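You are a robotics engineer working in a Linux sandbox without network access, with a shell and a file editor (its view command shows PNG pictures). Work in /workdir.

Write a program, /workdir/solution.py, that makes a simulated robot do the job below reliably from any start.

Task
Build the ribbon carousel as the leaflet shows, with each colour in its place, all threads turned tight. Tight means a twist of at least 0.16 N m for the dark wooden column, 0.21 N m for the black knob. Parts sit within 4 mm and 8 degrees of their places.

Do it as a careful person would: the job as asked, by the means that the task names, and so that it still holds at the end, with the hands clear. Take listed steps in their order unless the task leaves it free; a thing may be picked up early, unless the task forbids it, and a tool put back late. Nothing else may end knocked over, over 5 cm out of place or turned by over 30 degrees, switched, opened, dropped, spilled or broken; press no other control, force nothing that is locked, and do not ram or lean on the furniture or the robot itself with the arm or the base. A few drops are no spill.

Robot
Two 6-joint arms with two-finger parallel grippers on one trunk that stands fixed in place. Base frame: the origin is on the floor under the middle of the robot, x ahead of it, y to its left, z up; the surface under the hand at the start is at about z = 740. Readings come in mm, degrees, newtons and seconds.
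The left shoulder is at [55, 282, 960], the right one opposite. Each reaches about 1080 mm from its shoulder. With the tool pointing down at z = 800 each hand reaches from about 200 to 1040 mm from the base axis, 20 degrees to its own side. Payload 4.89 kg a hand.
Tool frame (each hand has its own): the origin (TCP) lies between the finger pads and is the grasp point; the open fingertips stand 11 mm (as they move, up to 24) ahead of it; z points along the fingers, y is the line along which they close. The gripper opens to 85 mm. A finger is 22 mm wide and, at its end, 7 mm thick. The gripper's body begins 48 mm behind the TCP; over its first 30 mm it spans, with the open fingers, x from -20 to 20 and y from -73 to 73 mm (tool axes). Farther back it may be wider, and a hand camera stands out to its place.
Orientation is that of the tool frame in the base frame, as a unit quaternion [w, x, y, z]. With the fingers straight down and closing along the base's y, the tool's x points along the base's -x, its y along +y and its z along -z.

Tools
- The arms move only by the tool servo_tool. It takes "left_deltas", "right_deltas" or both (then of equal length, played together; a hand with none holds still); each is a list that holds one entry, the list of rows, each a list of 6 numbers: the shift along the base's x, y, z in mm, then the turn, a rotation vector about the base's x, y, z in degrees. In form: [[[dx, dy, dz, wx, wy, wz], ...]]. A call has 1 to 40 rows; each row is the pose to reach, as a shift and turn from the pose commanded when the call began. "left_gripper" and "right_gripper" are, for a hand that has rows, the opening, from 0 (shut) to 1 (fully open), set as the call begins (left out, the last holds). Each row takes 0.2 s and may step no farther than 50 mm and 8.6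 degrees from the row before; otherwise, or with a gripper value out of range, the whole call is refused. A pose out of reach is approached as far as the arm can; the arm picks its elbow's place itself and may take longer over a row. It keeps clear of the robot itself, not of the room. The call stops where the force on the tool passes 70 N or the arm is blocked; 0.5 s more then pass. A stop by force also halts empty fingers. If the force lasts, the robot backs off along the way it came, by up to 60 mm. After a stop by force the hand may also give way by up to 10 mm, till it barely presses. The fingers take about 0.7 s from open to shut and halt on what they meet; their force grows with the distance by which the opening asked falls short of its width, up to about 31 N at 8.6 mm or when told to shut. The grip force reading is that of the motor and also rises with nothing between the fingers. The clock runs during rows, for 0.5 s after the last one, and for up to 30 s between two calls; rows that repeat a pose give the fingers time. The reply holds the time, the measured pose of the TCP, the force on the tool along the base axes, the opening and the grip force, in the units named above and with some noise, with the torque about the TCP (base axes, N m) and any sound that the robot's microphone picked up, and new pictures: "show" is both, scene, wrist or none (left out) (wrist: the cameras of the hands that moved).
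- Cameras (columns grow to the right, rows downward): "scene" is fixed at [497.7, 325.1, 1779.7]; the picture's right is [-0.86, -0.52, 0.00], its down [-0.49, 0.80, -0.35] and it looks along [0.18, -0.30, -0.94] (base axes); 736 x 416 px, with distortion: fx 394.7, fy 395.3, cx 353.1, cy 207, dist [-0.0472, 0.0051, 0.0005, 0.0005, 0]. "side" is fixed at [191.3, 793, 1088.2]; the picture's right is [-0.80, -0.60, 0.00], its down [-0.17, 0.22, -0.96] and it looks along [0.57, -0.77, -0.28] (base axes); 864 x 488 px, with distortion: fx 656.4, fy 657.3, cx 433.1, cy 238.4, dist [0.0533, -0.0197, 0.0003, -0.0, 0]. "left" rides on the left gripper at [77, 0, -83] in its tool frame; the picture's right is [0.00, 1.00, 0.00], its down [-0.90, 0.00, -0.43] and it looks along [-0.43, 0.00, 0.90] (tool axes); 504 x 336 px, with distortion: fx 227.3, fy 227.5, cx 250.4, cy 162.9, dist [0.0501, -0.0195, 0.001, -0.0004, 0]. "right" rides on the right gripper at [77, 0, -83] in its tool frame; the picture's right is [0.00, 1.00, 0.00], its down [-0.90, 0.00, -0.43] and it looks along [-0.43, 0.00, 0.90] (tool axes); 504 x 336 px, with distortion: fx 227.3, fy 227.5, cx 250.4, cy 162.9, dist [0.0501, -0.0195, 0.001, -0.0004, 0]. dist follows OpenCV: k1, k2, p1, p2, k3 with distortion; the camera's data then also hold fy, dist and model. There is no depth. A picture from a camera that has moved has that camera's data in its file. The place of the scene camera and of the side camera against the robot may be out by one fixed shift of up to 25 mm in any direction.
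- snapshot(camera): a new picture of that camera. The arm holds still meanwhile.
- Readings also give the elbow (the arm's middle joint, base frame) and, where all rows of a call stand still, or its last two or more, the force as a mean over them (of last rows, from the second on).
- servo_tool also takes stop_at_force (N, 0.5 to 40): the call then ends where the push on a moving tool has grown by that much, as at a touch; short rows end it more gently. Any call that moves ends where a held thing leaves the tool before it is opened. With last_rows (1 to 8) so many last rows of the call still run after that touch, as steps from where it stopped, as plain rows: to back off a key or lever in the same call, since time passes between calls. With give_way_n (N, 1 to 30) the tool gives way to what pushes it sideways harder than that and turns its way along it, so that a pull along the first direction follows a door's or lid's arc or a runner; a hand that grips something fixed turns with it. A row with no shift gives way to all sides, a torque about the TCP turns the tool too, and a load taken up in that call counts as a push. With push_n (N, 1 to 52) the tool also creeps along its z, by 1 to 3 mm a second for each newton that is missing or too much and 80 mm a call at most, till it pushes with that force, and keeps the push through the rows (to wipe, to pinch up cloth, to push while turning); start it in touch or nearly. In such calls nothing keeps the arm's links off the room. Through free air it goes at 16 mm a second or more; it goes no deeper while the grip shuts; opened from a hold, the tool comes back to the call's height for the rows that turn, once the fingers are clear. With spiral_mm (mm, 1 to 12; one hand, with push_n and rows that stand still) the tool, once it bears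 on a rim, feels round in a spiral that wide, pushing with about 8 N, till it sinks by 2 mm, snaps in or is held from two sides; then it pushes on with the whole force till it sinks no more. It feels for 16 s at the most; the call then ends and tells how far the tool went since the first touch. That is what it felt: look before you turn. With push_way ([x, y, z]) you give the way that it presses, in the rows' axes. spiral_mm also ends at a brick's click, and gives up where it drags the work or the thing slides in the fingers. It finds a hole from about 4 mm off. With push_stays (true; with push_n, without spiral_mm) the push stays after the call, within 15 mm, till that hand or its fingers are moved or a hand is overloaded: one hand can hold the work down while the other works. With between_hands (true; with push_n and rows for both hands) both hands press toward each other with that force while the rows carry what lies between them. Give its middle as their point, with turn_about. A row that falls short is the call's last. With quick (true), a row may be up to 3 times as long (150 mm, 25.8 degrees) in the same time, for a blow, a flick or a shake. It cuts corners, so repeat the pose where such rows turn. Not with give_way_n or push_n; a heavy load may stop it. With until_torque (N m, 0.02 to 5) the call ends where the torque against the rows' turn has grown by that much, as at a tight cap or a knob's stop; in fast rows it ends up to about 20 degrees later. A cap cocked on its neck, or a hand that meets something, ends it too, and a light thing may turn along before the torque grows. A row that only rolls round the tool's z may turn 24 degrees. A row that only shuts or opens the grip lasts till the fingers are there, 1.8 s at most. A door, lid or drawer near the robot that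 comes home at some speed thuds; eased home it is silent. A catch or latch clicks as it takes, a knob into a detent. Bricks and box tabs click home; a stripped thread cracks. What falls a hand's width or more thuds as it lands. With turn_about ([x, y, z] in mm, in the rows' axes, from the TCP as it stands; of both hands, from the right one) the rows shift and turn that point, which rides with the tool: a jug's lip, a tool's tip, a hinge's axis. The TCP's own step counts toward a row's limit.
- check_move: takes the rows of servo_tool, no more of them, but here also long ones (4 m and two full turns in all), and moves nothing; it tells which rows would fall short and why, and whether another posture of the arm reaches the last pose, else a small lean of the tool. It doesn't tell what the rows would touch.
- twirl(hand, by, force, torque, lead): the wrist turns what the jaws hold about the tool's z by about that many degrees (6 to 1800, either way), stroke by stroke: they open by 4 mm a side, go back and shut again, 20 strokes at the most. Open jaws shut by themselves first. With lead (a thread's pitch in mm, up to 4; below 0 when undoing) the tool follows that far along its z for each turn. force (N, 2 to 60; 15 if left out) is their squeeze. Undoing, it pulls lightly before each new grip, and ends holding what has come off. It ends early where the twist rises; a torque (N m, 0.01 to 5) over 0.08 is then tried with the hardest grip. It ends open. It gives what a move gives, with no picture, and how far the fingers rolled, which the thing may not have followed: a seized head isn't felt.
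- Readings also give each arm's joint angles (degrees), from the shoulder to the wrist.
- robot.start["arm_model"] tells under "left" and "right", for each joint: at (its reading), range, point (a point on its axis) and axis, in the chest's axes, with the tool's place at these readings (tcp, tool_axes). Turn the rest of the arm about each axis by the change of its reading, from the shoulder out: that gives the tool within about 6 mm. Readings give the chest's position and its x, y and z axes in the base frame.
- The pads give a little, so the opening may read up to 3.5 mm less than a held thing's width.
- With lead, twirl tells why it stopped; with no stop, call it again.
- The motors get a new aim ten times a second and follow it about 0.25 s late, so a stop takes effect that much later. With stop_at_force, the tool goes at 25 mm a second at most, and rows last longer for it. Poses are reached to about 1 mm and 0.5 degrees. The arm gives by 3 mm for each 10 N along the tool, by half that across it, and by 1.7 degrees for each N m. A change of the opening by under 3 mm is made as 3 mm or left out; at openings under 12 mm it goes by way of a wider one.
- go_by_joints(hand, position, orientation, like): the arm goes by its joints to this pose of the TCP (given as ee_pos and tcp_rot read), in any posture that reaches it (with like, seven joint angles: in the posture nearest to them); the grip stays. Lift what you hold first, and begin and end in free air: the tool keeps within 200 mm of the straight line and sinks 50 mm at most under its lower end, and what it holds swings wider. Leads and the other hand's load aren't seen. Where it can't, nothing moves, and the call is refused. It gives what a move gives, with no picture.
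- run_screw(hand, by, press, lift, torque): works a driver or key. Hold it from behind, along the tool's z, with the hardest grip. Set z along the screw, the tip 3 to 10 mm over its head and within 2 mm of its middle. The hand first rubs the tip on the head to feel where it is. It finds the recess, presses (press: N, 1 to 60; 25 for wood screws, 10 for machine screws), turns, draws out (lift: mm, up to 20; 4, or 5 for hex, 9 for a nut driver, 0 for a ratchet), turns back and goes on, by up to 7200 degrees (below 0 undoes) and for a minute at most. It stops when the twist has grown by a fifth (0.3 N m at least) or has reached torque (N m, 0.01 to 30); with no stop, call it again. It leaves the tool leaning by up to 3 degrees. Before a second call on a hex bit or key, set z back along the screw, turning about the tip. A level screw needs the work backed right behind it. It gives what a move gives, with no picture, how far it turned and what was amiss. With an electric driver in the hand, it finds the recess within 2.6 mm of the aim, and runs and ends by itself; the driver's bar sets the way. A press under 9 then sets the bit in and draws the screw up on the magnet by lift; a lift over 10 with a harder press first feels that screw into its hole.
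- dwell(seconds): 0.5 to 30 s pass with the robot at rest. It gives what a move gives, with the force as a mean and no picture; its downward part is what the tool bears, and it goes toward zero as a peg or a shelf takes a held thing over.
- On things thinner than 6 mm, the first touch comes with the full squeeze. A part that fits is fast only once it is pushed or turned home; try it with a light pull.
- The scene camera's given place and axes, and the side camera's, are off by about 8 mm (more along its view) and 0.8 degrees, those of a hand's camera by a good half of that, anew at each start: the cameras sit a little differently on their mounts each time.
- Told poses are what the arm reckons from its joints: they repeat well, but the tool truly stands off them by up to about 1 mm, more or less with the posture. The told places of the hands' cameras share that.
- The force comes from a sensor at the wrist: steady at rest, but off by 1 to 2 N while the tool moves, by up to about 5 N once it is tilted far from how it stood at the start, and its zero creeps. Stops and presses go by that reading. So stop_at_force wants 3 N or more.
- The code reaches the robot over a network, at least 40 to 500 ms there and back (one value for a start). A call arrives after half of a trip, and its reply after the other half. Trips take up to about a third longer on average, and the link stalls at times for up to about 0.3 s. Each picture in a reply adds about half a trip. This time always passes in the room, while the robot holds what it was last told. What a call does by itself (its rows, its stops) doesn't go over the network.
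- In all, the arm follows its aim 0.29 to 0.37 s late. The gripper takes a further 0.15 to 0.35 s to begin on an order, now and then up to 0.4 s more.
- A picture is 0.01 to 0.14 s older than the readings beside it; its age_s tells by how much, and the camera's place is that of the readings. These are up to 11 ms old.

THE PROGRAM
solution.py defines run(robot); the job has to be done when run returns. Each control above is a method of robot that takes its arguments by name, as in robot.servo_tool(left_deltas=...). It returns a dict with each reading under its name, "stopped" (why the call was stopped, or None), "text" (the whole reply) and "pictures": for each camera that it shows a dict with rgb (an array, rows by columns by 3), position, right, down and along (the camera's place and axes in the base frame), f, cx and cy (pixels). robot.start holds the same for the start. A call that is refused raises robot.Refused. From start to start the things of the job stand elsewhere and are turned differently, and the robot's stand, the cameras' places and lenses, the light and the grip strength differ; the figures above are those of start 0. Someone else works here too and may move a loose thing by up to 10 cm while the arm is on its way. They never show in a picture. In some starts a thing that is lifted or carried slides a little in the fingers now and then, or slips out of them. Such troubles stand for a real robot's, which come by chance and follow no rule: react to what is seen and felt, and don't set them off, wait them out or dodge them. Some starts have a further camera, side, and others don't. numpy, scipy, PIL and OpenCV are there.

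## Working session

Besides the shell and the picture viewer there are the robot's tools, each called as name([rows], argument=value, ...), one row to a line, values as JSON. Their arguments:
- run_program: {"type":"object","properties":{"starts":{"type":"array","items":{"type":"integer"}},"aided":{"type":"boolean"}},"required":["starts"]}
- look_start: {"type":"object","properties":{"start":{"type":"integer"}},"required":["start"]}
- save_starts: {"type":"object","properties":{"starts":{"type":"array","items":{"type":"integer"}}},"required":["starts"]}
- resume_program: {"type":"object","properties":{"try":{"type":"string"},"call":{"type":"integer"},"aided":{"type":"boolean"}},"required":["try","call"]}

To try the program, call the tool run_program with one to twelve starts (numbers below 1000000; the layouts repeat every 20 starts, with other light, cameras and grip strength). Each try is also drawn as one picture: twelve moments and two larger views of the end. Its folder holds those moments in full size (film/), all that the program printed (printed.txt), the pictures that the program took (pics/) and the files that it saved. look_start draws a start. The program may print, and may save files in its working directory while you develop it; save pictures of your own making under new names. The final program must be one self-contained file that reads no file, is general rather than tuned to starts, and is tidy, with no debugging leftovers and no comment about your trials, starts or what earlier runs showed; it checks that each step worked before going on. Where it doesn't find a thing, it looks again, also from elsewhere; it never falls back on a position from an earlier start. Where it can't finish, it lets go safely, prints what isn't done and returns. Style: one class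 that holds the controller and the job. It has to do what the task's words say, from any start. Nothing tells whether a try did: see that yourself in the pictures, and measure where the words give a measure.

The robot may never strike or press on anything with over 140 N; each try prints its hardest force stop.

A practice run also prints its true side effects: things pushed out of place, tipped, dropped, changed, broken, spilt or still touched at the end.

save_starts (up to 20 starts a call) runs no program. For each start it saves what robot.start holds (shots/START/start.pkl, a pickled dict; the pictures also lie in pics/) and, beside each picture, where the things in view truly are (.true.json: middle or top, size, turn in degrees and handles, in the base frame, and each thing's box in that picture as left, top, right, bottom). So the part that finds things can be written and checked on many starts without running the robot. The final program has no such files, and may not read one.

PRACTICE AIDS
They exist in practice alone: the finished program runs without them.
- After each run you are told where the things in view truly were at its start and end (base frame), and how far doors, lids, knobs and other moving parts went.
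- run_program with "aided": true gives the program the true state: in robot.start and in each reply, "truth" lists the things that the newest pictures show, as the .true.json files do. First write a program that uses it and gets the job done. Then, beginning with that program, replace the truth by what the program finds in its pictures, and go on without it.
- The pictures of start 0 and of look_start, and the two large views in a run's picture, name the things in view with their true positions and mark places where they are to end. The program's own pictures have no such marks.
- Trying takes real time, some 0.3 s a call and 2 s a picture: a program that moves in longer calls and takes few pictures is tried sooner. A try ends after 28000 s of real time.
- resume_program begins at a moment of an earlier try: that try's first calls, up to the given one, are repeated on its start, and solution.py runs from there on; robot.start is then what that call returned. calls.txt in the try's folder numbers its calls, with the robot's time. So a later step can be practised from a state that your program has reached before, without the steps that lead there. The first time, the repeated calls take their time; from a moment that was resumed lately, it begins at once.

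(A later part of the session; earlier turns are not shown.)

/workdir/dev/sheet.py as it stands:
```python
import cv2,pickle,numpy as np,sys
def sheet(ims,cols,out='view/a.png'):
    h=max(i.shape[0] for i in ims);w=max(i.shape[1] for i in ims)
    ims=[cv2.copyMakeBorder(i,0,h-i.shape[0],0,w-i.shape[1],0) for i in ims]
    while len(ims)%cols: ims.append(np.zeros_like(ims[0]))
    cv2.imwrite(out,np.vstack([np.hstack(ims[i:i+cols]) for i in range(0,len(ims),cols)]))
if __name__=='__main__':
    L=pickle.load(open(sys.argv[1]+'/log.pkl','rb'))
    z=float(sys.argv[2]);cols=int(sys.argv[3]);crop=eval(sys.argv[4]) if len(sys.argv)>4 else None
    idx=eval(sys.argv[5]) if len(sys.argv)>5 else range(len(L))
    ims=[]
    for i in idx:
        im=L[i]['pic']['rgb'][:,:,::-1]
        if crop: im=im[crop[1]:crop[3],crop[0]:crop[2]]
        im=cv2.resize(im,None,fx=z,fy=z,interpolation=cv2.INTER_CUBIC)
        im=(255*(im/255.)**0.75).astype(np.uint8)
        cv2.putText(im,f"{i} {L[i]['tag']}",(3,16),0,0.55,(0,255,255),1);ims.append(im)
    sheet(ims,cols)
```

```bash
cd /workdir && sed -n 1,330p dev/p4_job.py
```

```text
# The job.

SAFE_HEIGHT = 902.0
WORK_AREA = ((370, 1020), (-600, 680))
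THREAD_LEAD = 1.25
STROKE_YAW = 130.0
SPINDLE_TOP = 142.0
STUD_TOP = 145.0

# The leaflet's order. Sockets are named by their bearing from the one opposite the name plate.
BACK, LEFT, RIGHT = 0, 120, -120
STACKING = (('blue', RIGHT), ('red', LEFT), ('purple', BACK), ('orange', RIGHT), ('teal', LEFT),
            ('yellow', BACK), ('green', RIGHT), ('pink', LEFT))


def thing(name, kind, shape, **more):
    return Record(name=name, kind=kind, shape=shape, skin=skin(shape.lumps), pose=None, mounted=None, **more)


def build_plan():
    """The parts in their order. Heights are those of a part's underside over the foot's.

    place: where it ends; entry: where it first meets its peg or hole; rest: how far it goes by being
    lowered; hold: the TCP's height over its underside; peg: what it goes onto; tight: the twist to reach.
    """
    def part(name, kind, shape, place, entry, hold, width, peg=None, rest=None, tight=None):
        return thing(name, kind, shape, place=np.array(place, float), entry=entry, hold=hold, width=width, peg=peg,
                     rest=rest or place[2], tight=tight, done=False, home=None)

    column = part('dark wooden column', 'column', column_shape(), (0, 0, 20), 36, 99, 25.5, rest=25, tight=0.24)
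    spindles = {socket: part(f'{name} spindle', 'spindle', spindle_shape(), SOCKET_RADIUS * heading(socket) + 20 * UP,
                             36, 116, 10) for name, socket in (('back', BACK), ('left', LEFT), ('right', RIGHT))}
    plan = [column, *spindles.values()]
    levels = dict.fromkeys(spindles, 36)
    for colour, socket in STACKING:
        height = SPOOL_HEIGHTS[colour]
        plan.append(part(f'{colour} spool', 'spool', spool_shape(colour),
                         SOCKET_RADIUS * heading(socket) + levels[socket] * UP, SPINDLE_TOP,
                         max(height + 6, 28.5), 48, spindles[socket]))
        levels[socket] += height
    plan.append(part('cover', 'cover', cover_shape(), (0, 0, 125), STUD_TOP, 18, 26, column))
    plan.append(part('black knob', 'knob', knob_shape(), (0, 0, 134), STUD_TOP, 30, 31.5, column, 141, 0.31))
    return plan


class RibbonCarousel:
    """Builds the carousel. A step that fails raises RuntimeError, and its part is then begun anew."""

    def __init__(self, robot):
        self.robot = robot
        self.left, self.right = (Record(name=name, side=side, load=None, held=None, white=None)
                                 for name, side in (('left', 1), ('right', -1)))
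        self.read(robot.start)
        for hand in (self.left, self.right):
            picture = robot.start['pictures'][hand.name]
            hand.seat = pose((picture['position'] - hand.tool[:3, 3]) @ self.camera_axes(picture))
        self.foot = thing('foot', 'foot', foot_shape())
        self.parts = build_plan()
        self.fixtures = []

    # Moving

    def read(self, reply):
        for hand in (self.left, self.right):
            w, x, y, z = reply[f'{hand.name}_tcp_rot']
            hand.tool = pose(reply[f'{hand.name}_ee_pos'], Rotation.from_quat([x, y, z, w]).as_matrix())
            hand.opening = reply[f'{hand.name}_opening']
            hand.twist = reply[f'{hand.name}_wrist_torque'][2]

    def drive(self, hand, rows, opening=None, **options):
        options[f'{hand.name}_deltas'] = [np.round(rows, 3).tolist()]
        if opening is not None:
            options[f'{hand.name}_gripper'] = float(np.clip(opening / 85, 0, 1))
        reply = self.robot.servo_tool(**options)
        self.read(reply)
        if hand.load and hand.opening < hand.load.width - 5:
            part, hand.load = hand.load, None
            raise RuntimeError(f'the {part.name} left the fingers')
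        return reply

    def stay(self, hand, opening=None, **options):
        return self.drive(hand, np.zeros((1, 6)), opening, **options)

    def go(self, hand, goal, opening=None, pace=45):
        """Moves straight through free air."""
        (yaw, lean), (goal_yaw, goal_lean) = yaw_and_lean(hand.tool[:3, :3]), yaw_and_lean(goal[:3, :3])
        shift = goal[:3, 3] - hand.tool[:3, 3]
        sweep = abs(goal_yaw - yaw) + np.linalg.norm(goal_lean - lean)
        if sweep > 165:
            middle = tool_axes((yaw + goal_yaw) / 2, (lean + goal_lean) / 2)
            self.go(hand, pose(hand.tool[:3, 3] + shift / 2, middle), opening, pace)
            return self.go(hand, goal, None, pace)
        count = int(max(np.linalg.norm(shift) / pace, sweep / 8)) + 1
        rows = [np.r_[shift * t, turn_vector(tool_axes(yaw + (goal_yaw - yaw) * t, lean + (goal_lean - lean) * t)
                                             @ hand.tool[:3, :3].T)] for t in np.arange(1, count + 1) / count]
        self.drive(hand, rows, opening)
        if np.linalg.norm(goal[:3, 3] - hand.tool[:3, 3]) > 10:
            raise RuntimeError(f'the {hand.name} hand did not get where it should')

    def reach(self, hand, goal, opening=None):
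        self.go(hand, goal, opening)
        for _ in range(2):
            if np.linalg.norm(goal[:3, 3] - hand.tool[:3, 3]) > 0.3:
                self.go(hand, goal)

    def feel(self, hand, stages, force=3.5):
        """Goes through stages of (TCP place, mm a row) till the hand meets something; tells whether it did."""
        path = [hand.tool[:3, 3]]
        for place, pace in stages:
            path += list(np.linspace(path[-1], place, int(np.linalg.norm(place - path[-1]) / pace) + 2)[1:])
        rows = np.hstack([path[1:] - path[0], np.zeros((len(path) - 1, 3))])
        return bool(self.drive(hand, rows, stop_at_force=force)['stopped'])

    def roll(self, hand, angle, sink=0.0, rate=23, **options):
        count = int(abs(angle) / rate) + 1
        return self.drive(hand, np.outer(np.arange(1, count + 1) / count, (0, 0, -sink, 0, 0, angle)), **options)

    def hang(self, hand, rot):
        """How far the hand and its load reach below the TCP."""
        points = [part.points for part in gripper(round(hand.opening))]
        if hand.load:
            points.append(apply(hand.held, hand.load.skin))
        return -(np.vstack(points) @ rot[2]).min()

    def travel(self, hand, goal, opening=None):
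        """Goes up, across above everything, and down."""
        level = SAFE_HEIGHT + max(self.hang(hand, m[:3, :3]) for m in (hand.tool, goal))
        if hand.tool[2, 3] < level - 3:
            self.go(hand, shifted(hand.tool, UP * (level - hand.tool[2, 3])))
        self.go(hand, shifted(goal, UP * max(0, level - goal[2, 3])), opening)
        if goal[2, 3] < level:
            self.go(hand, goal)

    def park(self, hand):
        goal = pose((560, 400 * hand.side, 1040), DOWN)
        if np.linalg.norm(goal[:3, 3] - hand.tool[:3, 3]) > 20:
            self.travel(hand, goal, 85)

    def use(self, hand):
        self.park(self.left if hand is self.right else self.right)
        return hand

    def back_out(self, hand, opening):
        """Opens and draws back along the fingers."""
        hand.load = None
        self.stay(hand, opening)
        self.go(hand, shifted(hand.tool, -40 * hand.tool[:3, 2]), pace=20)

    # Looking

    @staticmethod
    def camera_axes(picture):
        return Rotation.from_matrix(np.array([picture[key] for key in ('right', 'down', 'along')]).T).as_matrix()

    def look(self, hand):
        picture = self.stay(hand, show='wrist')['pictures'][hand.name]
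        view = Record(rgb=picture['rgb'], focal=np.array([picture['f'], picture['fy']]), dist=picture['dist'],
                      centre=np.array([picture['cx'], picture['cy']]), tool=hand.tool, opening=hand.opening,
                      camera=pose(hand.tool[:3, 3], self.camera_axes(picture)) @ hand.seat)
        develop(view, table_white(view.rgb) if hand.white is None else hand.white)
        return view

    def look_down(self, hand, point, yaw, back=0, aside=0, height=0):
        """Looks with the camera above a point, or so far behind and beside it, and the hand at a safe height."""
        rot = tool_axes(yaw)
        place = point + (CAMERA_OFFSET - back) * heading(yaw) + aside * heading(yaw + 90)
        self.travel(hand, pose((*place[:2], max(height, SAFE_HEIGHT + self.hang(hand, rot))), rot))
        return self.look(hand)

    def survey(self, hand, y):
        views = []
        for x in (520, 680, 830):
            self.travel(hand, pose((x, y, 1060), tool_axes(0, (0, 15, 0))), 85)
            views.append(self.look(hand))
        return views

    def standing(self, *but):
        """All that is known to stand on the table."""
        loads = [self.left.load, self.right.load, *but]
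        return [t for t in (self.foot, *self.parts, *self.fixtures)
                if t.pose is not None and not any(t is other for other in loads)]

    def screens(self, part, at):
        """What may hide a part from the camera."""
        near = [t for t in self.standing(part) if np.linalg.norm((t.pose - at)[:2, 3]) < 200]
        loads = [(hand.load.shape.lumps, hand.tool @ hand.held) for hand in (self.left, self.right)
                 if hand.load and hand.load is not part]
        return [(t.shape.lumps, t.pose) for t in near if t is not self.foot] + loads

    def refine(self, part, start, views):
        """Fits a loose part; quality tells how well both its edges and its colours agree."""
        shape, lying = part.shape, tilt(start) > 50
        lean = 2 if part.kind in ('spindle', 'column') and not lying else 8
        spin = 8 if lying or part.kind == 'cover' else 0
        others = self.screens(part, start)
        found = fit(shape, start, views, (6, 6, 5, lean, lean, spin), pose(centre(shape, start)), others)
        if tilt(found.pose) < (2.5 if part.kind == 'cover' else 4.5):
            level = swing(found.pose[:3, 2], UP) @ found.pose[:3, :3]
            start = pose(centre(shape, found.pose) - UP * shape.height / 2, level)
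            found = fit(shape, start, views, (3, 3, 3, 0, 0, spin), None, others, (2.5, 2))
        colours = probe_scores(shape.lying if lying else shape.probes, found.pose[None, :3, 3],
                               found.pose[None, :3, :3], views, hasattr(shape, 'lying'))[0]
        found.quality = colours * found.support
        return found

    def recognise(self, part, views, area):
        """Searches the views for a loose part, standing or lying, and notes its pose, or None."""
        shape = part.shape
        starts = search(shape, views, area, TABLE + (16 if part.kind == 'cover' else 5))
        if hasattr(shape, 'lying'):
            starts += search(shape, views, area, TABLE + 3, lying=True, most=2)
        taken = [centre(t.shape, t.pose) for t in self.standing(part) if t.kind == part.kind]
        best, part.pose = 0.25, None
        for score, start in sorted(starts, key=lambda s: -s[0]):
            if score < best or any(np.linalg.norm(centre(shape, start) - other) < 20 for other in taken):
                continue
            both_ways = part.kind == 'knob' and tilt(start) > 50
            for way in (start, end_for_end(shape, start))[:1 + both_ways]:
                found = self.refine(part, way, views)
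                if found.quality > best:
                    best, part.pose = found.quality, found.pose
        return part.pose is not None

    def hunt(self, hand, part):
        views = []
        for y in (300, 40, 480, -200):
            views += self.survey(hand, y * hand.side)
            if self.recognise(part, views, WORK_AREA):
                return
        raise RuntimeError(f'the {part.name} is nowhere to be seen')

    def locate(self, hand, part):
        """Looks at a loose part from two sides, following it if it has moved."""
        for _ in range(4):
            if part.pose is None:
                self.hunt(hand, part)
            middle = centre(part.shape, part.pose)
            height = middle[2] + part.shape.height / 2 + 80
            views = [self.look_down(hand, middle, 0, 45, aside, height) for aside in (-55, 55)]
            found = self.refine(part, part.pose, views)
            if found.quality > 0.4 and min(found.supports) > 0.4:
                part.pose = found.pose
                return views
            if self.recognise(part, views, around(middle)) and np.linalg.norm(
                    centre(part.shape, part.pose) - middle) < 25:
                return views
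        raise RuntimeError(f'the {part.name} could not be made out')

    def set_foot(self, at):
        self.foot.pose = at
        for part in self.parts:
            if part.mounted is not None:
                part.pose = at @ part.mounted

    def fit_foot(self, views, start):
        self.set_foot(start)
        return fit(self.foot.shape, start, views, (6, 6, 0, 0, 0, 3), None, self.screens(self.foot, start))

    def track_foot(self, views):
        """Measures the foot anew; tells whether it was found."""
        old = self.foot.pose
        found = self.fit_foot(views, old)
        if found.support < 0.6:
            for _, start in search(self.foot.shape, views, around(old[:3, 3]), TABLE, most=2):
                turned_by = wrap(bearing(start[:3, 0]) - bearing(old[:3, 0]), 120)
                for spin in (0, turned_by):
                    other = self.fit_foot(views, pose(start[:3, 3], turn((0, 0, spin)) @ old[:3, :3]))
                    found = max(found, other, key=lambda f: f.support)
        self.set_foot(found.pose if found.support > 0.5 else old)
        return found.support > 0.5

    def look_at_foot(self, hand, yaw):
        for height, back in ((1000, 50), (1000, 50), (1100, 60), (1060, 0)):
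            aim = self.foot.pose[:3, 3]
            view = self.look_down(hand, aim, yaw, back, 0, height)
            if self.track_foot([view]) and np.linalg.norm(self.foot.pose[:3, 3] - aim) < 25:
                return view
        raise RuntimeError('the foot could not be made out')

    def calibrate(self, hand):
        """Finds how the camera sits on the hand by looking at the foot while the wrist rolls."""
        x, y = self.foot.pose[:2, 3]
        views = []
        for yaw, z in ((0, 1000), (-120, 1000), (-120, 860), (0, 860), (120, 860), (120, 1000)):
            self.go(hand, pose((x, y, z), tool_axes(yaw)), 85)
            views.append(self.look(hand))
        found = fit(self.foot.shape, self.foot.pose, views, (10, 10, 0, 0, 0, 5), None, (), (14, 8, 4, 2.5, 2), True)
        if min(found.supports) < 0.6:
            return None
        hand.seat = hand.seat @ found.seat
        choices = np.array([turn((0, 0, a)) @ found.pose[:3, :3] for a in (0, 120, 240)])
        plate = probe_scores(self.foot.shape.probes, np.tile(found.pose[:3, 3], (3, 1)), choices, views, False)
        self.foot.pose = pose(found.pose[:3, 3], choices[plate.argmax()])
        return found.seat

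    def get_bearings(self):
        """Finds the foot, calibrates each hand's camera on it, and finds that hand's parts."""
        for hand in (self.left, self.right):
            self.use(hand)
            views = self.survey(hand, 300 * hand.side)
            hand.white = np.mean([table_white(view.rgb) for view in views], 0)
            for y in (0, 100, -100):
                self.travel(hand, pose((680, y, 1080), tool_axes(0, (0, 15, 0))))
                overview = [self.look(hand)]
                feet = search(self.foot.shape, overview, WORK_AREA, TABLE, most=1)
                if feet:
                    self.foot.pose = self.fit_foot(overview, feet[0][1]).pose
                    correction = self.calibrate(hand)
                    if correction is not None:
                        break
            else:
                raise RuntimeError('the foot could not be found')
            for view in views:
                view.camera = view.camera @ correction
                develop(view, hand.white)
            for part in self.parts:
                if self.hand_for(part) is hand and self.recognise(part, views, WORK_AREA):
                    self.note_home(part)

    def note_home(self, part):
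        """Remembers a part's holder as an obstacle, or its bare place as a spot to set things on."""
        if tilt(part.pose) < 1 and part.kind in ('spool', 'column'):
            part.home = part.pose[:3, 3]
        elif tilt(part.pose) < 1 and part.kind in ('spindle', 'cover'):
            profile = [(12, 0), (12, 16)] if part.kind == 'spindle' else [(19, -10), (19, 0)]
            self.fixtures.append(thing('holder', 'holder', Record(lumps=[turned(profile, None)], height=16)))
            self.fixtures[-1].pose = part.pose
```

```bash
cd /workdir && sed -n 330,700p dev/p4_job.py; cat dev/p9_dev.py; cat dev/mk.sh
```

```text
    def hand_for(self, part):
        return self.left if part.kind == 'spool' else self.right

    # Taking and carrying

    def roomiest(self, choices, *but):
        """Of choices that begin with a tool pose and an opening, the one with most room and least turn."""
        points = np.vstack([apply(t.pose, t.skin) for t in self.standing(*but)])
        points = points[np.linalg.norm(points - choices[0][0][:3, 3], axis=1) < 260]
        points = np.vstack([points, (0, 0, 0)])
        return max(choices, key=lambda c: min(clearance(c[0], c[1], points), 10) + 0.2 * c[1]
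                   - 0.02 * abs(yaw_and_lean(c[0][:3, :3])[0]))

    def grip_from_above(self, part, yaw):
        lean = turn_vector(swing(UP, part.pose[:3, 2]))
        place = apply(part.pose, UP * part.hold)
        if part.kind == 'cover':
            arm = max(heading(np.array([0, 120, 240])) @ part.pose[:3, :3].T, key=lambda a: a @ heading(yaw))
            yaw, place = bearing(turn(-lean) @ arm), place + 30 * arm
        return pose(place, tool_axes(yaw, lean))

    def take(self, hand, part, views, grip_at, choices):
        """Grips a part. grip_at gives the tool's pose for a choice, from where the part is last seen."""
        _, opening, choice = self.roomiest([(grip_at(part, c), part.width + gap, c) for c in choices
                                            for gap in (16, 9)], part)

        def grip_and_hover():
            grip = grip_at(part, choice)
            floor = min(apply(part.pose, part.skin)[:, 2].min(), TABLE + 6) + 1.5
            lowest = min(apply(grip, finger.points)[:, 2].min() for finger in gripper(round(part.width))[:5:4])
            grip = shifted(grip, UP * max(0, floor - lowest))
            nearest = apply(inverse(grip) @ part.pose, part.skin)[:, 2].min()
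            return grip, shifted(grip, grip[:3, 2] * max(nearest - 42, -70))

        self.travel(hand, grip_and_hover()[1], opening)
        found = self.refine(part, part.pose, views + [self.look(hand)])
        if found.supports[-1] < min(0.5, 0.7 * found.support):
            raise RuntimeError(f'the {part.name} has moved')
        part.pose = found.pose
        grip, hover = grip_and_hover()
        self.reach(hand, hover)
        self.feel(hand, [(grip[:3, 3], 8)], 4)
        check = fit(part.shape, part.pose, [self.look(hand)], (3, 3, 0, 0, 0, 0), pose(centre(part.shape, part.pose)),
                    self.screens(part, part.pose))
        if (np.linalg.norm(grip[:3, 3] - hand.tool[:3, 3]) > 4 or check.support < 0.3
                or np.linalg.norm((check.pose - part.pose)[:3, 3]) > 4):
            self.go(hand, hover, pace=15)
            raise RuntimeError(f'the fingers did not get round the {part.name}')
        self.stay(hand, 0)
        if abs(hand.opening - part.width) > 4:
            self.back_out(hand, opening)
            raise RuntimeError(f'the fingers missed the {part.name}')
        hand.load, hand.held = part, squared(part, inverse(hand.tool) @ part.pose)
        self.go(hand, shifted(hand.tool, 30 * UP), pace=12)

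    def measure_load(self, hand, view):
        """Measures how the load sits in the fingers now."""
        part, pads = hand.load, view.tool @ pose((0, 0, 12))
        slack = dict(spool=(2, 0.3, 3, 0.3, 3, 0), cover=(2, 0.5, 3, 0.5, 3, 0.7)).get(part.kind, (0.7, 0.3, 4, 0.3, 1, 0))
        best = None
        for slide, swivel in product((0, 5, 10, 16), (0, -7, 7, -15, 15)):
            start = shifted(pads @ nudge((0, 0, 0, 0, swivel, 0)) @ inverse(pads) @ view.tool @ hand.held, -slide * UP)
            found = fit(part.shape, start, [view], slack, pads)
            if best is None or found.support > best.support + 0.05:
                best = found
            if best.support > 0.8:
                break
        if best.support > 0.4:
            hand.held = inverse(view.tool) @ best.pose
        return best.support > 0.4

    # Mounting

    def peg_tip(self, hand, peg, yaw):
        """Looks straight down on a spindle or on the column's stud and tells where its tip is."""
        tip = UP * peg.shape.height
        view = self.look_down(hand, apply(peg.pose, tip), yaw, 0, 0, 945)
        found = fit(peg.shape, peg.pose, [view], (2, 2, 0, 0, 0, 0), None, self.screens(peg, peg.pose), (4, 2.5, 2))
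        return apply(found.pose if found.support > 0.4 else peg.pose, tip)

    def tool_over(self, hand, spin, place):
        """The tool's pose that stands the load upright at this place, turned by spin against the foot."""
        return pose(place, turn((0, 0, spin)) @ self.foot.pose[:3, :3]) @ inverse(hand.held)

    def insert(self, hand, part):
        """Carries the load over the foot and lowers it into its place."""
        def seat(height):
            return apply(self.foot.pose, (*part.place[:2], height))

        def deepest():
            """A spool is let go where the palm nears the spindle's tip, and slides the rest of the way."""
            return max(part.rest, SPINDLE_TOP - 42 - hand.held[2, 3]) if part.kind == 'spool' else part.rest

        spins = range(0, 360, 120 if part.kind == 'cover' else 15)
        choices = [(self.tool_over(hand, spin, seat(deepest())), part.width + 10, spin) for spin in spins]
        limit = 125 if tilt(hand.held) > 160 else 70
        tool, _, spin = self.roomiest([c for c in choices if abs(yaw_and_lean(c[0][:3, :3])[0]) < limit])
        yaw = yaw_and_lean(tool[:3, :3])[0]
        for _ in range(3):
            view = self.look_at_foot(hand, yaw)
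            self.measure_load(hand, view)
            aim = self.peg_tip(hand, part.peg, yaw) if part.peg else seat(part.entry)
            self.travel(hand, self.tool_over(hand, spin, np.r_[aim[:2], TABLE + part.entry + 8]))
            close = self.look(hand)
            self.measure_load(hand, close)
            if not part.peg and self.track_foot([close]):
                aim = seat(part.entry)
            offsets = [np.zeros(3)] if part.kind == 'cover' else [np.zeros(3), *circle(1.5, 0, 6), *circle(3, 0, 9)]
            for offset in offsets:
                if self.lower(hand, part, spin, aim + offset, seat(deepest())):
                    return
        raise RuntimeError(f'the {part.name} would not go into its place')

    def lower(self, hand, part, spin, entry, end):
        """One try at lowering the load, slowly where it meets things; it comes back up if that fails."""
        above = self.tool_over(hand, spin, np.r_[entry[:2], TABLE + part.entry + 4])
        self.reach(hand, above)
        start = above[:3, 3]
        depth = TABLE + part.entry + 4 - end[2]
        if part.kind == 'spool':
            bottom = self.tool_over(hand, spin, end)[:3, 3]
            stages = [(start - 8 * UP, 1), (np.r_[bottom[:2], start[2] - 20], 4), (bottom + 3 * UP, 15), (bottom - 2 * UP, 1.5)]
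        else:
            stages = [(start - min(10, depth) * UP, 1), (start - (depth + 2) * UP, 2)]
        self.feel(hand, stages)
        short = (hand.tool @ hand.held)[2, 3] - end[2]
        if short < min(4, (depth - 4) / 2):
            return True
        self.go(hand, shifted(hand.tool, UP * (start[2] - hand.tool[2, 3])), pace=15)
        return False

    def confirm(self, hand, part, lowest, highest):
        """Checks from above that a part sits on the foot at a height within these, and notes how."""
        yaw = yaw_and_lean(hand.tool[:3, :3])[0]
        for aside in (0, 50):
            expected = self.foot.pose @ pose((*part.place[:2], (lowest + highest) / 2))
            view = self.look_down(hand, expected[:3, 3], yaw, 45, aside, 950)
            part.pose = None
            self.track_foot([view])
            expected = self.foot.pose @ pose((*part.place[:2], (lowest + highest) / 2))
            lean = 3 if part.kind in ('spool', 'cover') else 0.5
            found = fit(part.shape, expected, [view], (1, 1, 4, lean, lean, 3 * (part.kind == 'cover')), None,
                        self.screens(part, expected))
            mounted = inverse(self.foot.pose) @ found.pose
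            if (found.support > 0.45 and lowest - 3 < mounted[2, 3] < highest + 3 and tilt(mounted) < 5
                    and np.linalg.norm((mounted[:3, 3] - part.place)[:2]) < 3.5):
                part.mounted = pose((*(mounted[:2, 3] if part.kind == 'spool' else part.place[:2]), lowest))
                self.set_foot(self.foot.pose)
                return
        part.mounted, part.pose = None, found.pose if found.support > 0.45 else None
        raise RuntimeError(f'the {part.name} does not sit in its place')

    def steady_twist(self, hand):
        readings = []
        for _ in range(3):
            self.stay(hand)
            readings.append(hand.twist)
        return np.mean(readings)

    def screw_down(self, hand, part):
        """Turns a part down its thread, stroke by stroke, and then tight by the wrist's torque."""
        x, y = self.foot.pose[:2, 3]
        opening, travel = part.width + 11, part.rest - part.place[2]

        def grip(sunk):
            return pose((x, y, TABLE + part.rest - sunk + part.hold), tool_axes(STROKE_YAW))

        self.travel(hand, shifted(grip(0), 45 * UP), opening)
        self.reach(hand, shifted(grip(0), 45 * UP))
        if self.feel(hand, [(grip(0)[:3, 3], 8)], 4):
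            raise RuntimeError(f'the fingers did not get round the {part.name}')
        zero = self.steady_twist(hand)
        turned_by, snug = 0.0, 0
        while turned_by < 360 * (travel / THREAD_LEAD + 3):
            self.stay(hand, 0)
            if abs(hand.opening - part.width) > 4:
                self.back_out(hand, opening)
                raise RuntimeError(f'the fingers missed the {part.name}')
            yaw = STROKE_YAW
            while yaw > 10 - STROKE_YAW:
                if snug:
                    twist = self.steady_twist(hand) - zero
                    if twist > part.tight:
                        self.back_out(hand, opening)
                        return
                    self.roll(hand, -np.clip((part.tight - twist) / 0.022, 1.5, 6), 0.4 * (snug < 5), 3)
                    snug = 0 if snug > 5 and twist < 0.05 else snug + 1
                else:
                    angle = STROKE_YAW + yaw
                    snug = int(bool(self.roll(hand, -angle, angle / 360 * THREAD_LEAD, 12, until_torque=0.1)['stopped']))
                now = yaw_and_lean(hand.tool[:3, :3])[0]
                turned_by, yaw = turned_by + yaw - now, now
            self.stay(hand, opening)
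            sunk = min(travel, turned_by / 360 * THREAD_LEAD)
            self.roll(hand, STROKE_YAW - yaw, hand.tool[2, 3] - grip(sunk)[2, 3])
        self.back_out(hand, opening)
        raise RuntimeError(f'the {part.name} did not come tight')

    def mount(self, part):
        hand = self.use(self.hand_for(part))
        if hand.load is None and part.mounted is None:
            views = self.locate(hand, part)
            if tilt(part.pose) > 50:
                raise RuntimeError('lying')
            self.take(hand, part, views, self.grip_from_above, range(-120, 121, 15))
        if hand.load:
            self.insert(hand, part)
            self.back_out(hand, part.width + 11)
        self.confirm(hand, part, part.place[2], part.rest)
        if part.tight:
            self.screw_down(hand, part)
            self.confirm(hand, part, part.place[2], part.place[2])

    def build(self):
        self.get_bearings()
        for part in self.parts:
            for tries_left in range(5, -1, -1):
                try:
                    self.mount(part)
                    part.done = True
                    break
                except RuntimeError as trouble:
                    print(f'{trouble}; trying again' if tries_left else trouble)
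            else:
                return

    def run(self):
        try:
            self.build()
        except (RuntimeError, self.robot.Refused) as trouble:
            print(trouble)
        for hand in (self.left, self.right):
            self.park(hand)
        missing = [part.name for part in self.parts if not part.done]
        print('Not done: ' + ', '.join(missing) if missing else 'The carousel is built.')


def run(robot):
    RibbonCarousel(robot).run()


import pickle, time
_fit = fit
FITS = []
def fit(shape, start, views, *a, **k):
    r = _fit(shape, start, views, *a, **k)
    import sys
    f = sys._getframe(1); FITS.append((f.f_code.co_name, [getattr(v, 'no', -1) for v in views], start, r.pose, round(r.support, 2), r.count))
    return r
class Dev(RibbonCarousel):
    def __init__(s, robot):
        s.views = []; s.calls = []; s.ev = []; s.truth = []; s.stage = ''; s.t = 0
        super().__init__(robot)
    def read(s, r):
        super().read(r); s.t = r['time_s']; s.truth = r.get('truth', [])
        import sys
        f = sys._getframe(1); names = []
        while f and len(names) < 6: names.append(f.f_code.co_name); f = f.f_back
        s.calls.append((s.stage, names, {k: v for k, v in r.items() if k not in ('pictures', 'text')}))
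    def look(s, hand):
        import sys
        v = super().look(hand); v.no = len(s.views); v.fr = sys._getframe(1).f_code.co_name
        if v.fr == 'look_down': v.fr = sys._getframe(2).f_code.co_name
        s.views.append(dict(v={k: x for k, x in vars(v).items() if k not in ('hsv', 'tones', 'maps', 'free')}, hand=hand.name, white=hand.white, seat=hand.seat, stage=s.stage, truth=s.truth, call=len(s.calls) - 1,
                            load=hand.load and hand.load.name, held=hand.held, poses={t.name: t.pose for t in (s.foot, *s.parts)}))
        return v
    def log(s, *a): s.ev.append('%4.0f c%d %s: ' % (s.t, len(s.calls) - 1, s.stage) + ' '.join(str(np.round(x, 2)) if isinstance(x, (float, np.ndarray)) else str(x) for x in a))
    def mount(s, part):
        s.stage = part.name
        try: super().mount(part)
        except RuntimeError as e: s.log('TROUBLE', e); raise
    def lower(s, hand, part, spin, entry, end):
        s._end = end
        r = super().lower(hand, part, spin, entry, end)
        s.log('lower', r, 'aim-seat', (entry - end)[:2], 'short', s._short, 'held', centre(part.shape, hand.held), 180 - tilt(hand.held))
        return r
    def feel(s, hand, *a, **k):
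        r = super().feel(hand, *a, **k)
        if hand.load and hasattr(s, '_end'): s._short = float((hand.tool @ hand.held)[2, 3] - s._end[2])
        return r
    def steady_twist(s, hand):
        r = super().steady_twist(hand); s.log('twist', float(yaw_and_lean(hand.tool[:3, :3])[0]), float(r)); return r
    def dump(s):
        pickle.dump(dict(views=s.views, calls=s.calls, fits=FITS), open('log.pkl', 'wb')); open('events.txt', 'w').write('\n'.join(s.ev) + '\n')
def run(robot):
    d = Dev(robot)
    try: d.run()
    finally: d.dump()
#!/bin/sh
cd /workdir/dev; cat p1_geo.py p2_shapes.py p3_vision.py p4_job.py "$@" > ../solution.py; python -m py_compile ../solution.py; python -m pyflakes ../solution.py 2>/dev/null; wc -l ../solution.py
```

```bash
cd /workdir && cat runs/012_start52/events.txt | cut -c1-200; cat dev/eng.py dev/z.py; ls runs/012_start52 runs/012_start52/pics | head -30
```

```text
 124 c66 dark wooden column: lower True aim-seat [0. 0.] short 0.18 held [-0.19  0.25 37.42] 0.64
 142 c80 dark wooden column: twist 130.1 0.0
 207 c105 dark wooden column: twist 8.02 -0.09
 211 c109 dark wooden column: twist 2.64 0.12
 215 c113 dark wooden column: twist -3.09 0.22
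 218 c117 dark wooden column: twist -4.7 0.27
 260 c147 back spindle: lower False aim-seat [0. 0.] short 14.13 held [-9.000e-02  3.000e-02  5.457e+01] 0.32
 264 c150 back spindle: lower False aim-seat [1.5 0. ] short 14.03 held [-9.000e-02  3.000e-02  5.457e+01] 0.32
 270 c155 back spindle: lower False aim-seat [0.75 1.3 ] short 15.53 held [-9.000e-02  3.000e-02  5.457e+01] 0.32
 276 c160 back spindle: lower False aim-seat [-0.75  1.3 ] short 14.83 held [-9.000e-02  3.000e-02  5.457e+01] 0.32
 281 c165 back spindle: lower False aim-seat [-1.5  0. ] short 15.03 held [-9.000e-02  3.000e-02  5.457e+01] 0.32
 287 c170 back spindle: lower False aim-seat [-0.75 -1.3 ] short 14.73 held [-9.000e-02  3.000e-02  5.457e+01] 0.32
 293 c175 back spindle: lower False aim-seat [ 0.75 -1.3 ] short 14.93 held [-9.000e-02  3.000e-02  5.457e+01] 0.32
 297 c178 back spindle: lower False aim-seat [3. 0.] short 16.13 held [-9.000e-02  3.000e-02  5.457e+01] 0.32
 302 c183 back spindle: lower False aim-seat [2.3  1.93] short 16.23 held [-9.000e-02  3.000e-02  5.457e+01] 0.32
 308 c188 back spindle: lower False aim-seat [0.52 2.95] short 16.33 held [-9.000e-02  3.000e-02  5.457e+01] 0.32
 313 c193 back spindle: lower False aim-seat [-1.5  2.6] short 16.03 held [-9.000e-02  3.000e-02  5.457e+01] 0.32
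 319 c198 back spindle: lower False aim-seat [-2.82  1.03] short 16.03 held [-9.000e-02  3.000e-02  5.457e+01] 0.32
 324 c203 back spindle: lower False aim-seat [-2.82 -1.03] short 16.04 held [-9.000e-02  3.000e-02  5.457e+01] 0.32
 329 c207 back spindle: lower False aim-seat [-1.5 -2.6] short 16.13 held [-9.000e-02  3.000e-02  5.457e+01] 0.32
 335 c212 back spindle: lower False aim-seat [ 0.52 -2.95] short 16.23 held [-9.000e-02  3.000e-02  5.457e+01] 0.32
 340 c217 back spindle: lower False aim-seat [ 2.3  -1.93] short 16.04 held [-9.000e-02  3.000e-02  5.457e+01] 0.32
 355 c228 back spindle: lower True aim-seat [0. 0.] short 0.01 held [-0.2   0.07 54.59] 0.37
 396 c257 left spindle: lower True aim-seat [0. 0.] short -0.18 held [-0.29  0.09 55.38] 0.28
 437 c286 right spindle: lower True aim-seat [0. 0.] short 0.07 held [-0.16  0.07 55.23] 0.3
 484 c320 blue spool: lower True aim-seat [ 0.87 -0.66] short -1.9 held [ 0.1   0.11 21.54] 0.11
 530 c353 red spool: lower True aim-seat [-0.23 -0.18] short -2.2 held [-0.04  0.08 21.45] 0.26
 578 c387 purple spool: lower True aim-seat [0.52 0.48] short -1.9 held [-0.06  0.1  27.25] 0.66
 622 c419 orange spool: lower True aim-seat [ 0.19 -0.31] short 0.6 held [-0.71  0.13 19.98] 0.13
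 670 c452 teal spool: lower True aim-seat [ 0.21 -0.15] short 0.41 held [-0.67  0.05 20.89] 0.19
 717 c486 yellow spool: lower True aim-seat [ 0.42 -0.22] short 0.66 held [ 0.1   0.11 25.04] 0.08
 761 c517 green spool: lower True aim-seat [0.57 0.5 ] short 0.19 held [ 0.62  0.11 19.03] 0.54
 804 c549 pink spool: lower True aim-seat [0.14 0.11] short 0.62 held [-0.54  0.07 18.98] 0.15
 848 c581 cover: lower True aim-seat [0. 0.] short 2.17 held [30.29 -0.   13.83] 0.11
 855 c587 cover: TROUBLE the cover does not sit in its place
 873 c598 cover: TROUBLE the right hand did not get where it should
 891 c609 cover: TROUBLE the right hand did not get where it should
 910 c620 cover: TROUBLE the right hand did not get where it should
 930 c631 cover: TROUBLE the right hand did not get where it should
 951 c642 cover: TROUBLE the right hand did not get where it should
import sys; sys.path.insert(0, '/workdir/dev')
exec(''.join(open(f'/workdir/dev/{n}.py').read() for n in ('p1_geo', 'p2_shapes', 'p3_vision')))
import pickle, os, time
from geo import CAMERA_PLACE, CAMERA_AXES
from ds import d9, d11, S9, S11
from z import crop
from sheet import sheet
SH = dict(foot=foot_shape(), cover=cover_shape(), knob=knob_shape(), column=column_shape(), spindle=spindle_shape(), **{c: spool_shape(c) for c in SPOOL_HEIGHTS})
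def shape_of(n): return SH['spindle' if n.startswith('spindle') else n]
def prep(V):
    w = {c: np.mean([table_white(v.rgb) for v in V if v.cam == c and v.tag == 'survey'], 0) for c in ('left', 'right')}
    for v in V: develop(v, w[v.cam])
    return V
def true_pose(v, n):
    t = v.truth[n]; c = np.array(t['centre'], float); sh = shape_of(n)
    if n == 'cover': return pose([*(c - 13.5 * heading(t['yaw'] + 90))[:2], t['foot_top_z'][0]], turn((0, 0, t['yaw'] + 90)))
    if n == 'foot': return pose([c[0], c[1], 740], turn((0, 0, t['yaw'] + 90)))
    return pose([c[0], c[1], t['foot_top_z'][0] if t['tilt'] < 2 else c[2] - sh.height / 2])
def shown(v, res, i, half=60, zoom=3, label=None, centre=None):
    pts, ways, goals, cl = res.marks[i]; uv = project(v, apply(res.pose, pts))
    good = (np.abs(res.misses[i]) < 1.2) & (cl > 0.2)
    c = uv.mean(0).round().astype(int) if len(uv) else np.array([250, 160])
    return crop(v, c, half, zoom, [(uv[good], (0, 255, 0)), (uv[~good], (0, 0, 255))], label=label)
def calibrated9(s):
    V = prep(d9(s))
    for cam in ('right', 'left'):
        C = [v for v in V if v.cam == cam and v.tag == 'calib']
        r = fit(SH['foot'], true_pose(C[0], 'foot'), C, (10, 10, 0, 0, 0, 5), reaches=(12, 7, 4, 2.5, 2), calibrate=True)
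        for v in V:
            if v.cam == cam: v.camera = v.tool @ pose(CAMERA_PLACE, CAMERA_AXES) @ r.seat
    return V
from ds import *
from sheet import sheet
def crop(v, p, half=45, zoom=4, draw=None, gamma=0.8, label=None):
    c = project(v, np.array(p, float)).round().astype(int) if len(p) == 3 else np.array(p)
    im = cv2.copyMakeBorder(v.rgb[:, :, ::-1], 400, 400, 400, 400, 0); c = np.clip(c, -200, 700)
    im = im[c[1] + 400 - half:c[1] + 400 + half, c[0] + 400 - half:c[0] + 400 + half]
    im = (255 * (cv2.resize(im, None, fx=zoom, fy=zoom, interpolation=cv2.INTER_CUBIC) / 255.) ** gamma).astype(np.uint8)
    for pts, col in draw or []:
        for q in (np.reshape(pts, (-1, 2)) - c + half + 0.5) * zoom - 0.5:
            if abs(q).max() < 3000: cv2.circle(im, tuple((q * 8).round().astype(int)), 8, col, -1, cv2.LINE_AA, 3)
    if label: cv2.putText(im, label, (3, 14), 0, 0.45, (0, 255, 255), 1)
    return im
if __name__ == '__main__':
    ims = []
    for s in (41, 36):
        V = {v.tag: v for v in d11(s)}
        def at(v, n, z=None): t = v.truth[n]; return [*t['centre'][:2], z or t['foot_top_z'][1]]
        v = V['column over']; f = v.truth['foot']
        ims += [crop(v, np.array(at(v, 'foot', 765)) + [-60, 0, 0])]
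        v = V['spindle1 v2']; ims += [crop(v, at(v, 'spindle1', 850))]
        v = V['red placed']; ims += [crop(v, np.array(at(v, 'red', 860)))]
        v = V['knob v2']; ims += [crop(v, at(v, 'knob'))]
        v = V['knob target']; ims += [crop(v, at(v, 'foot', 880))]
        v = V['knob lifted']; ims += [crop(v, at(v, 'knob'))]
        v = V['column v2']; ims += [crop(v, at(v, 'column', 850))]
        v = V['cover target']; ims += [crop(v, at(v, 'green', 880))]
    sheet(ims, 4, '/workdir/view/a.png')
runs/012_start52:
calls.txt
events.txt
film
film.png
log.pkl
pics
printed.txt
solution.py

runs/012_start52/pics:
000_left.json
000_left.png
000_right.json
000_right.png
000_scene.json
000_scene.png
000_side.json
000_side.png
003_left.json
003_left.png
006_left.json
006_left.png
008_left.json
008_left.png
011_left.json
011_left.png
013_left.json
013_left.png
016_left.json
```

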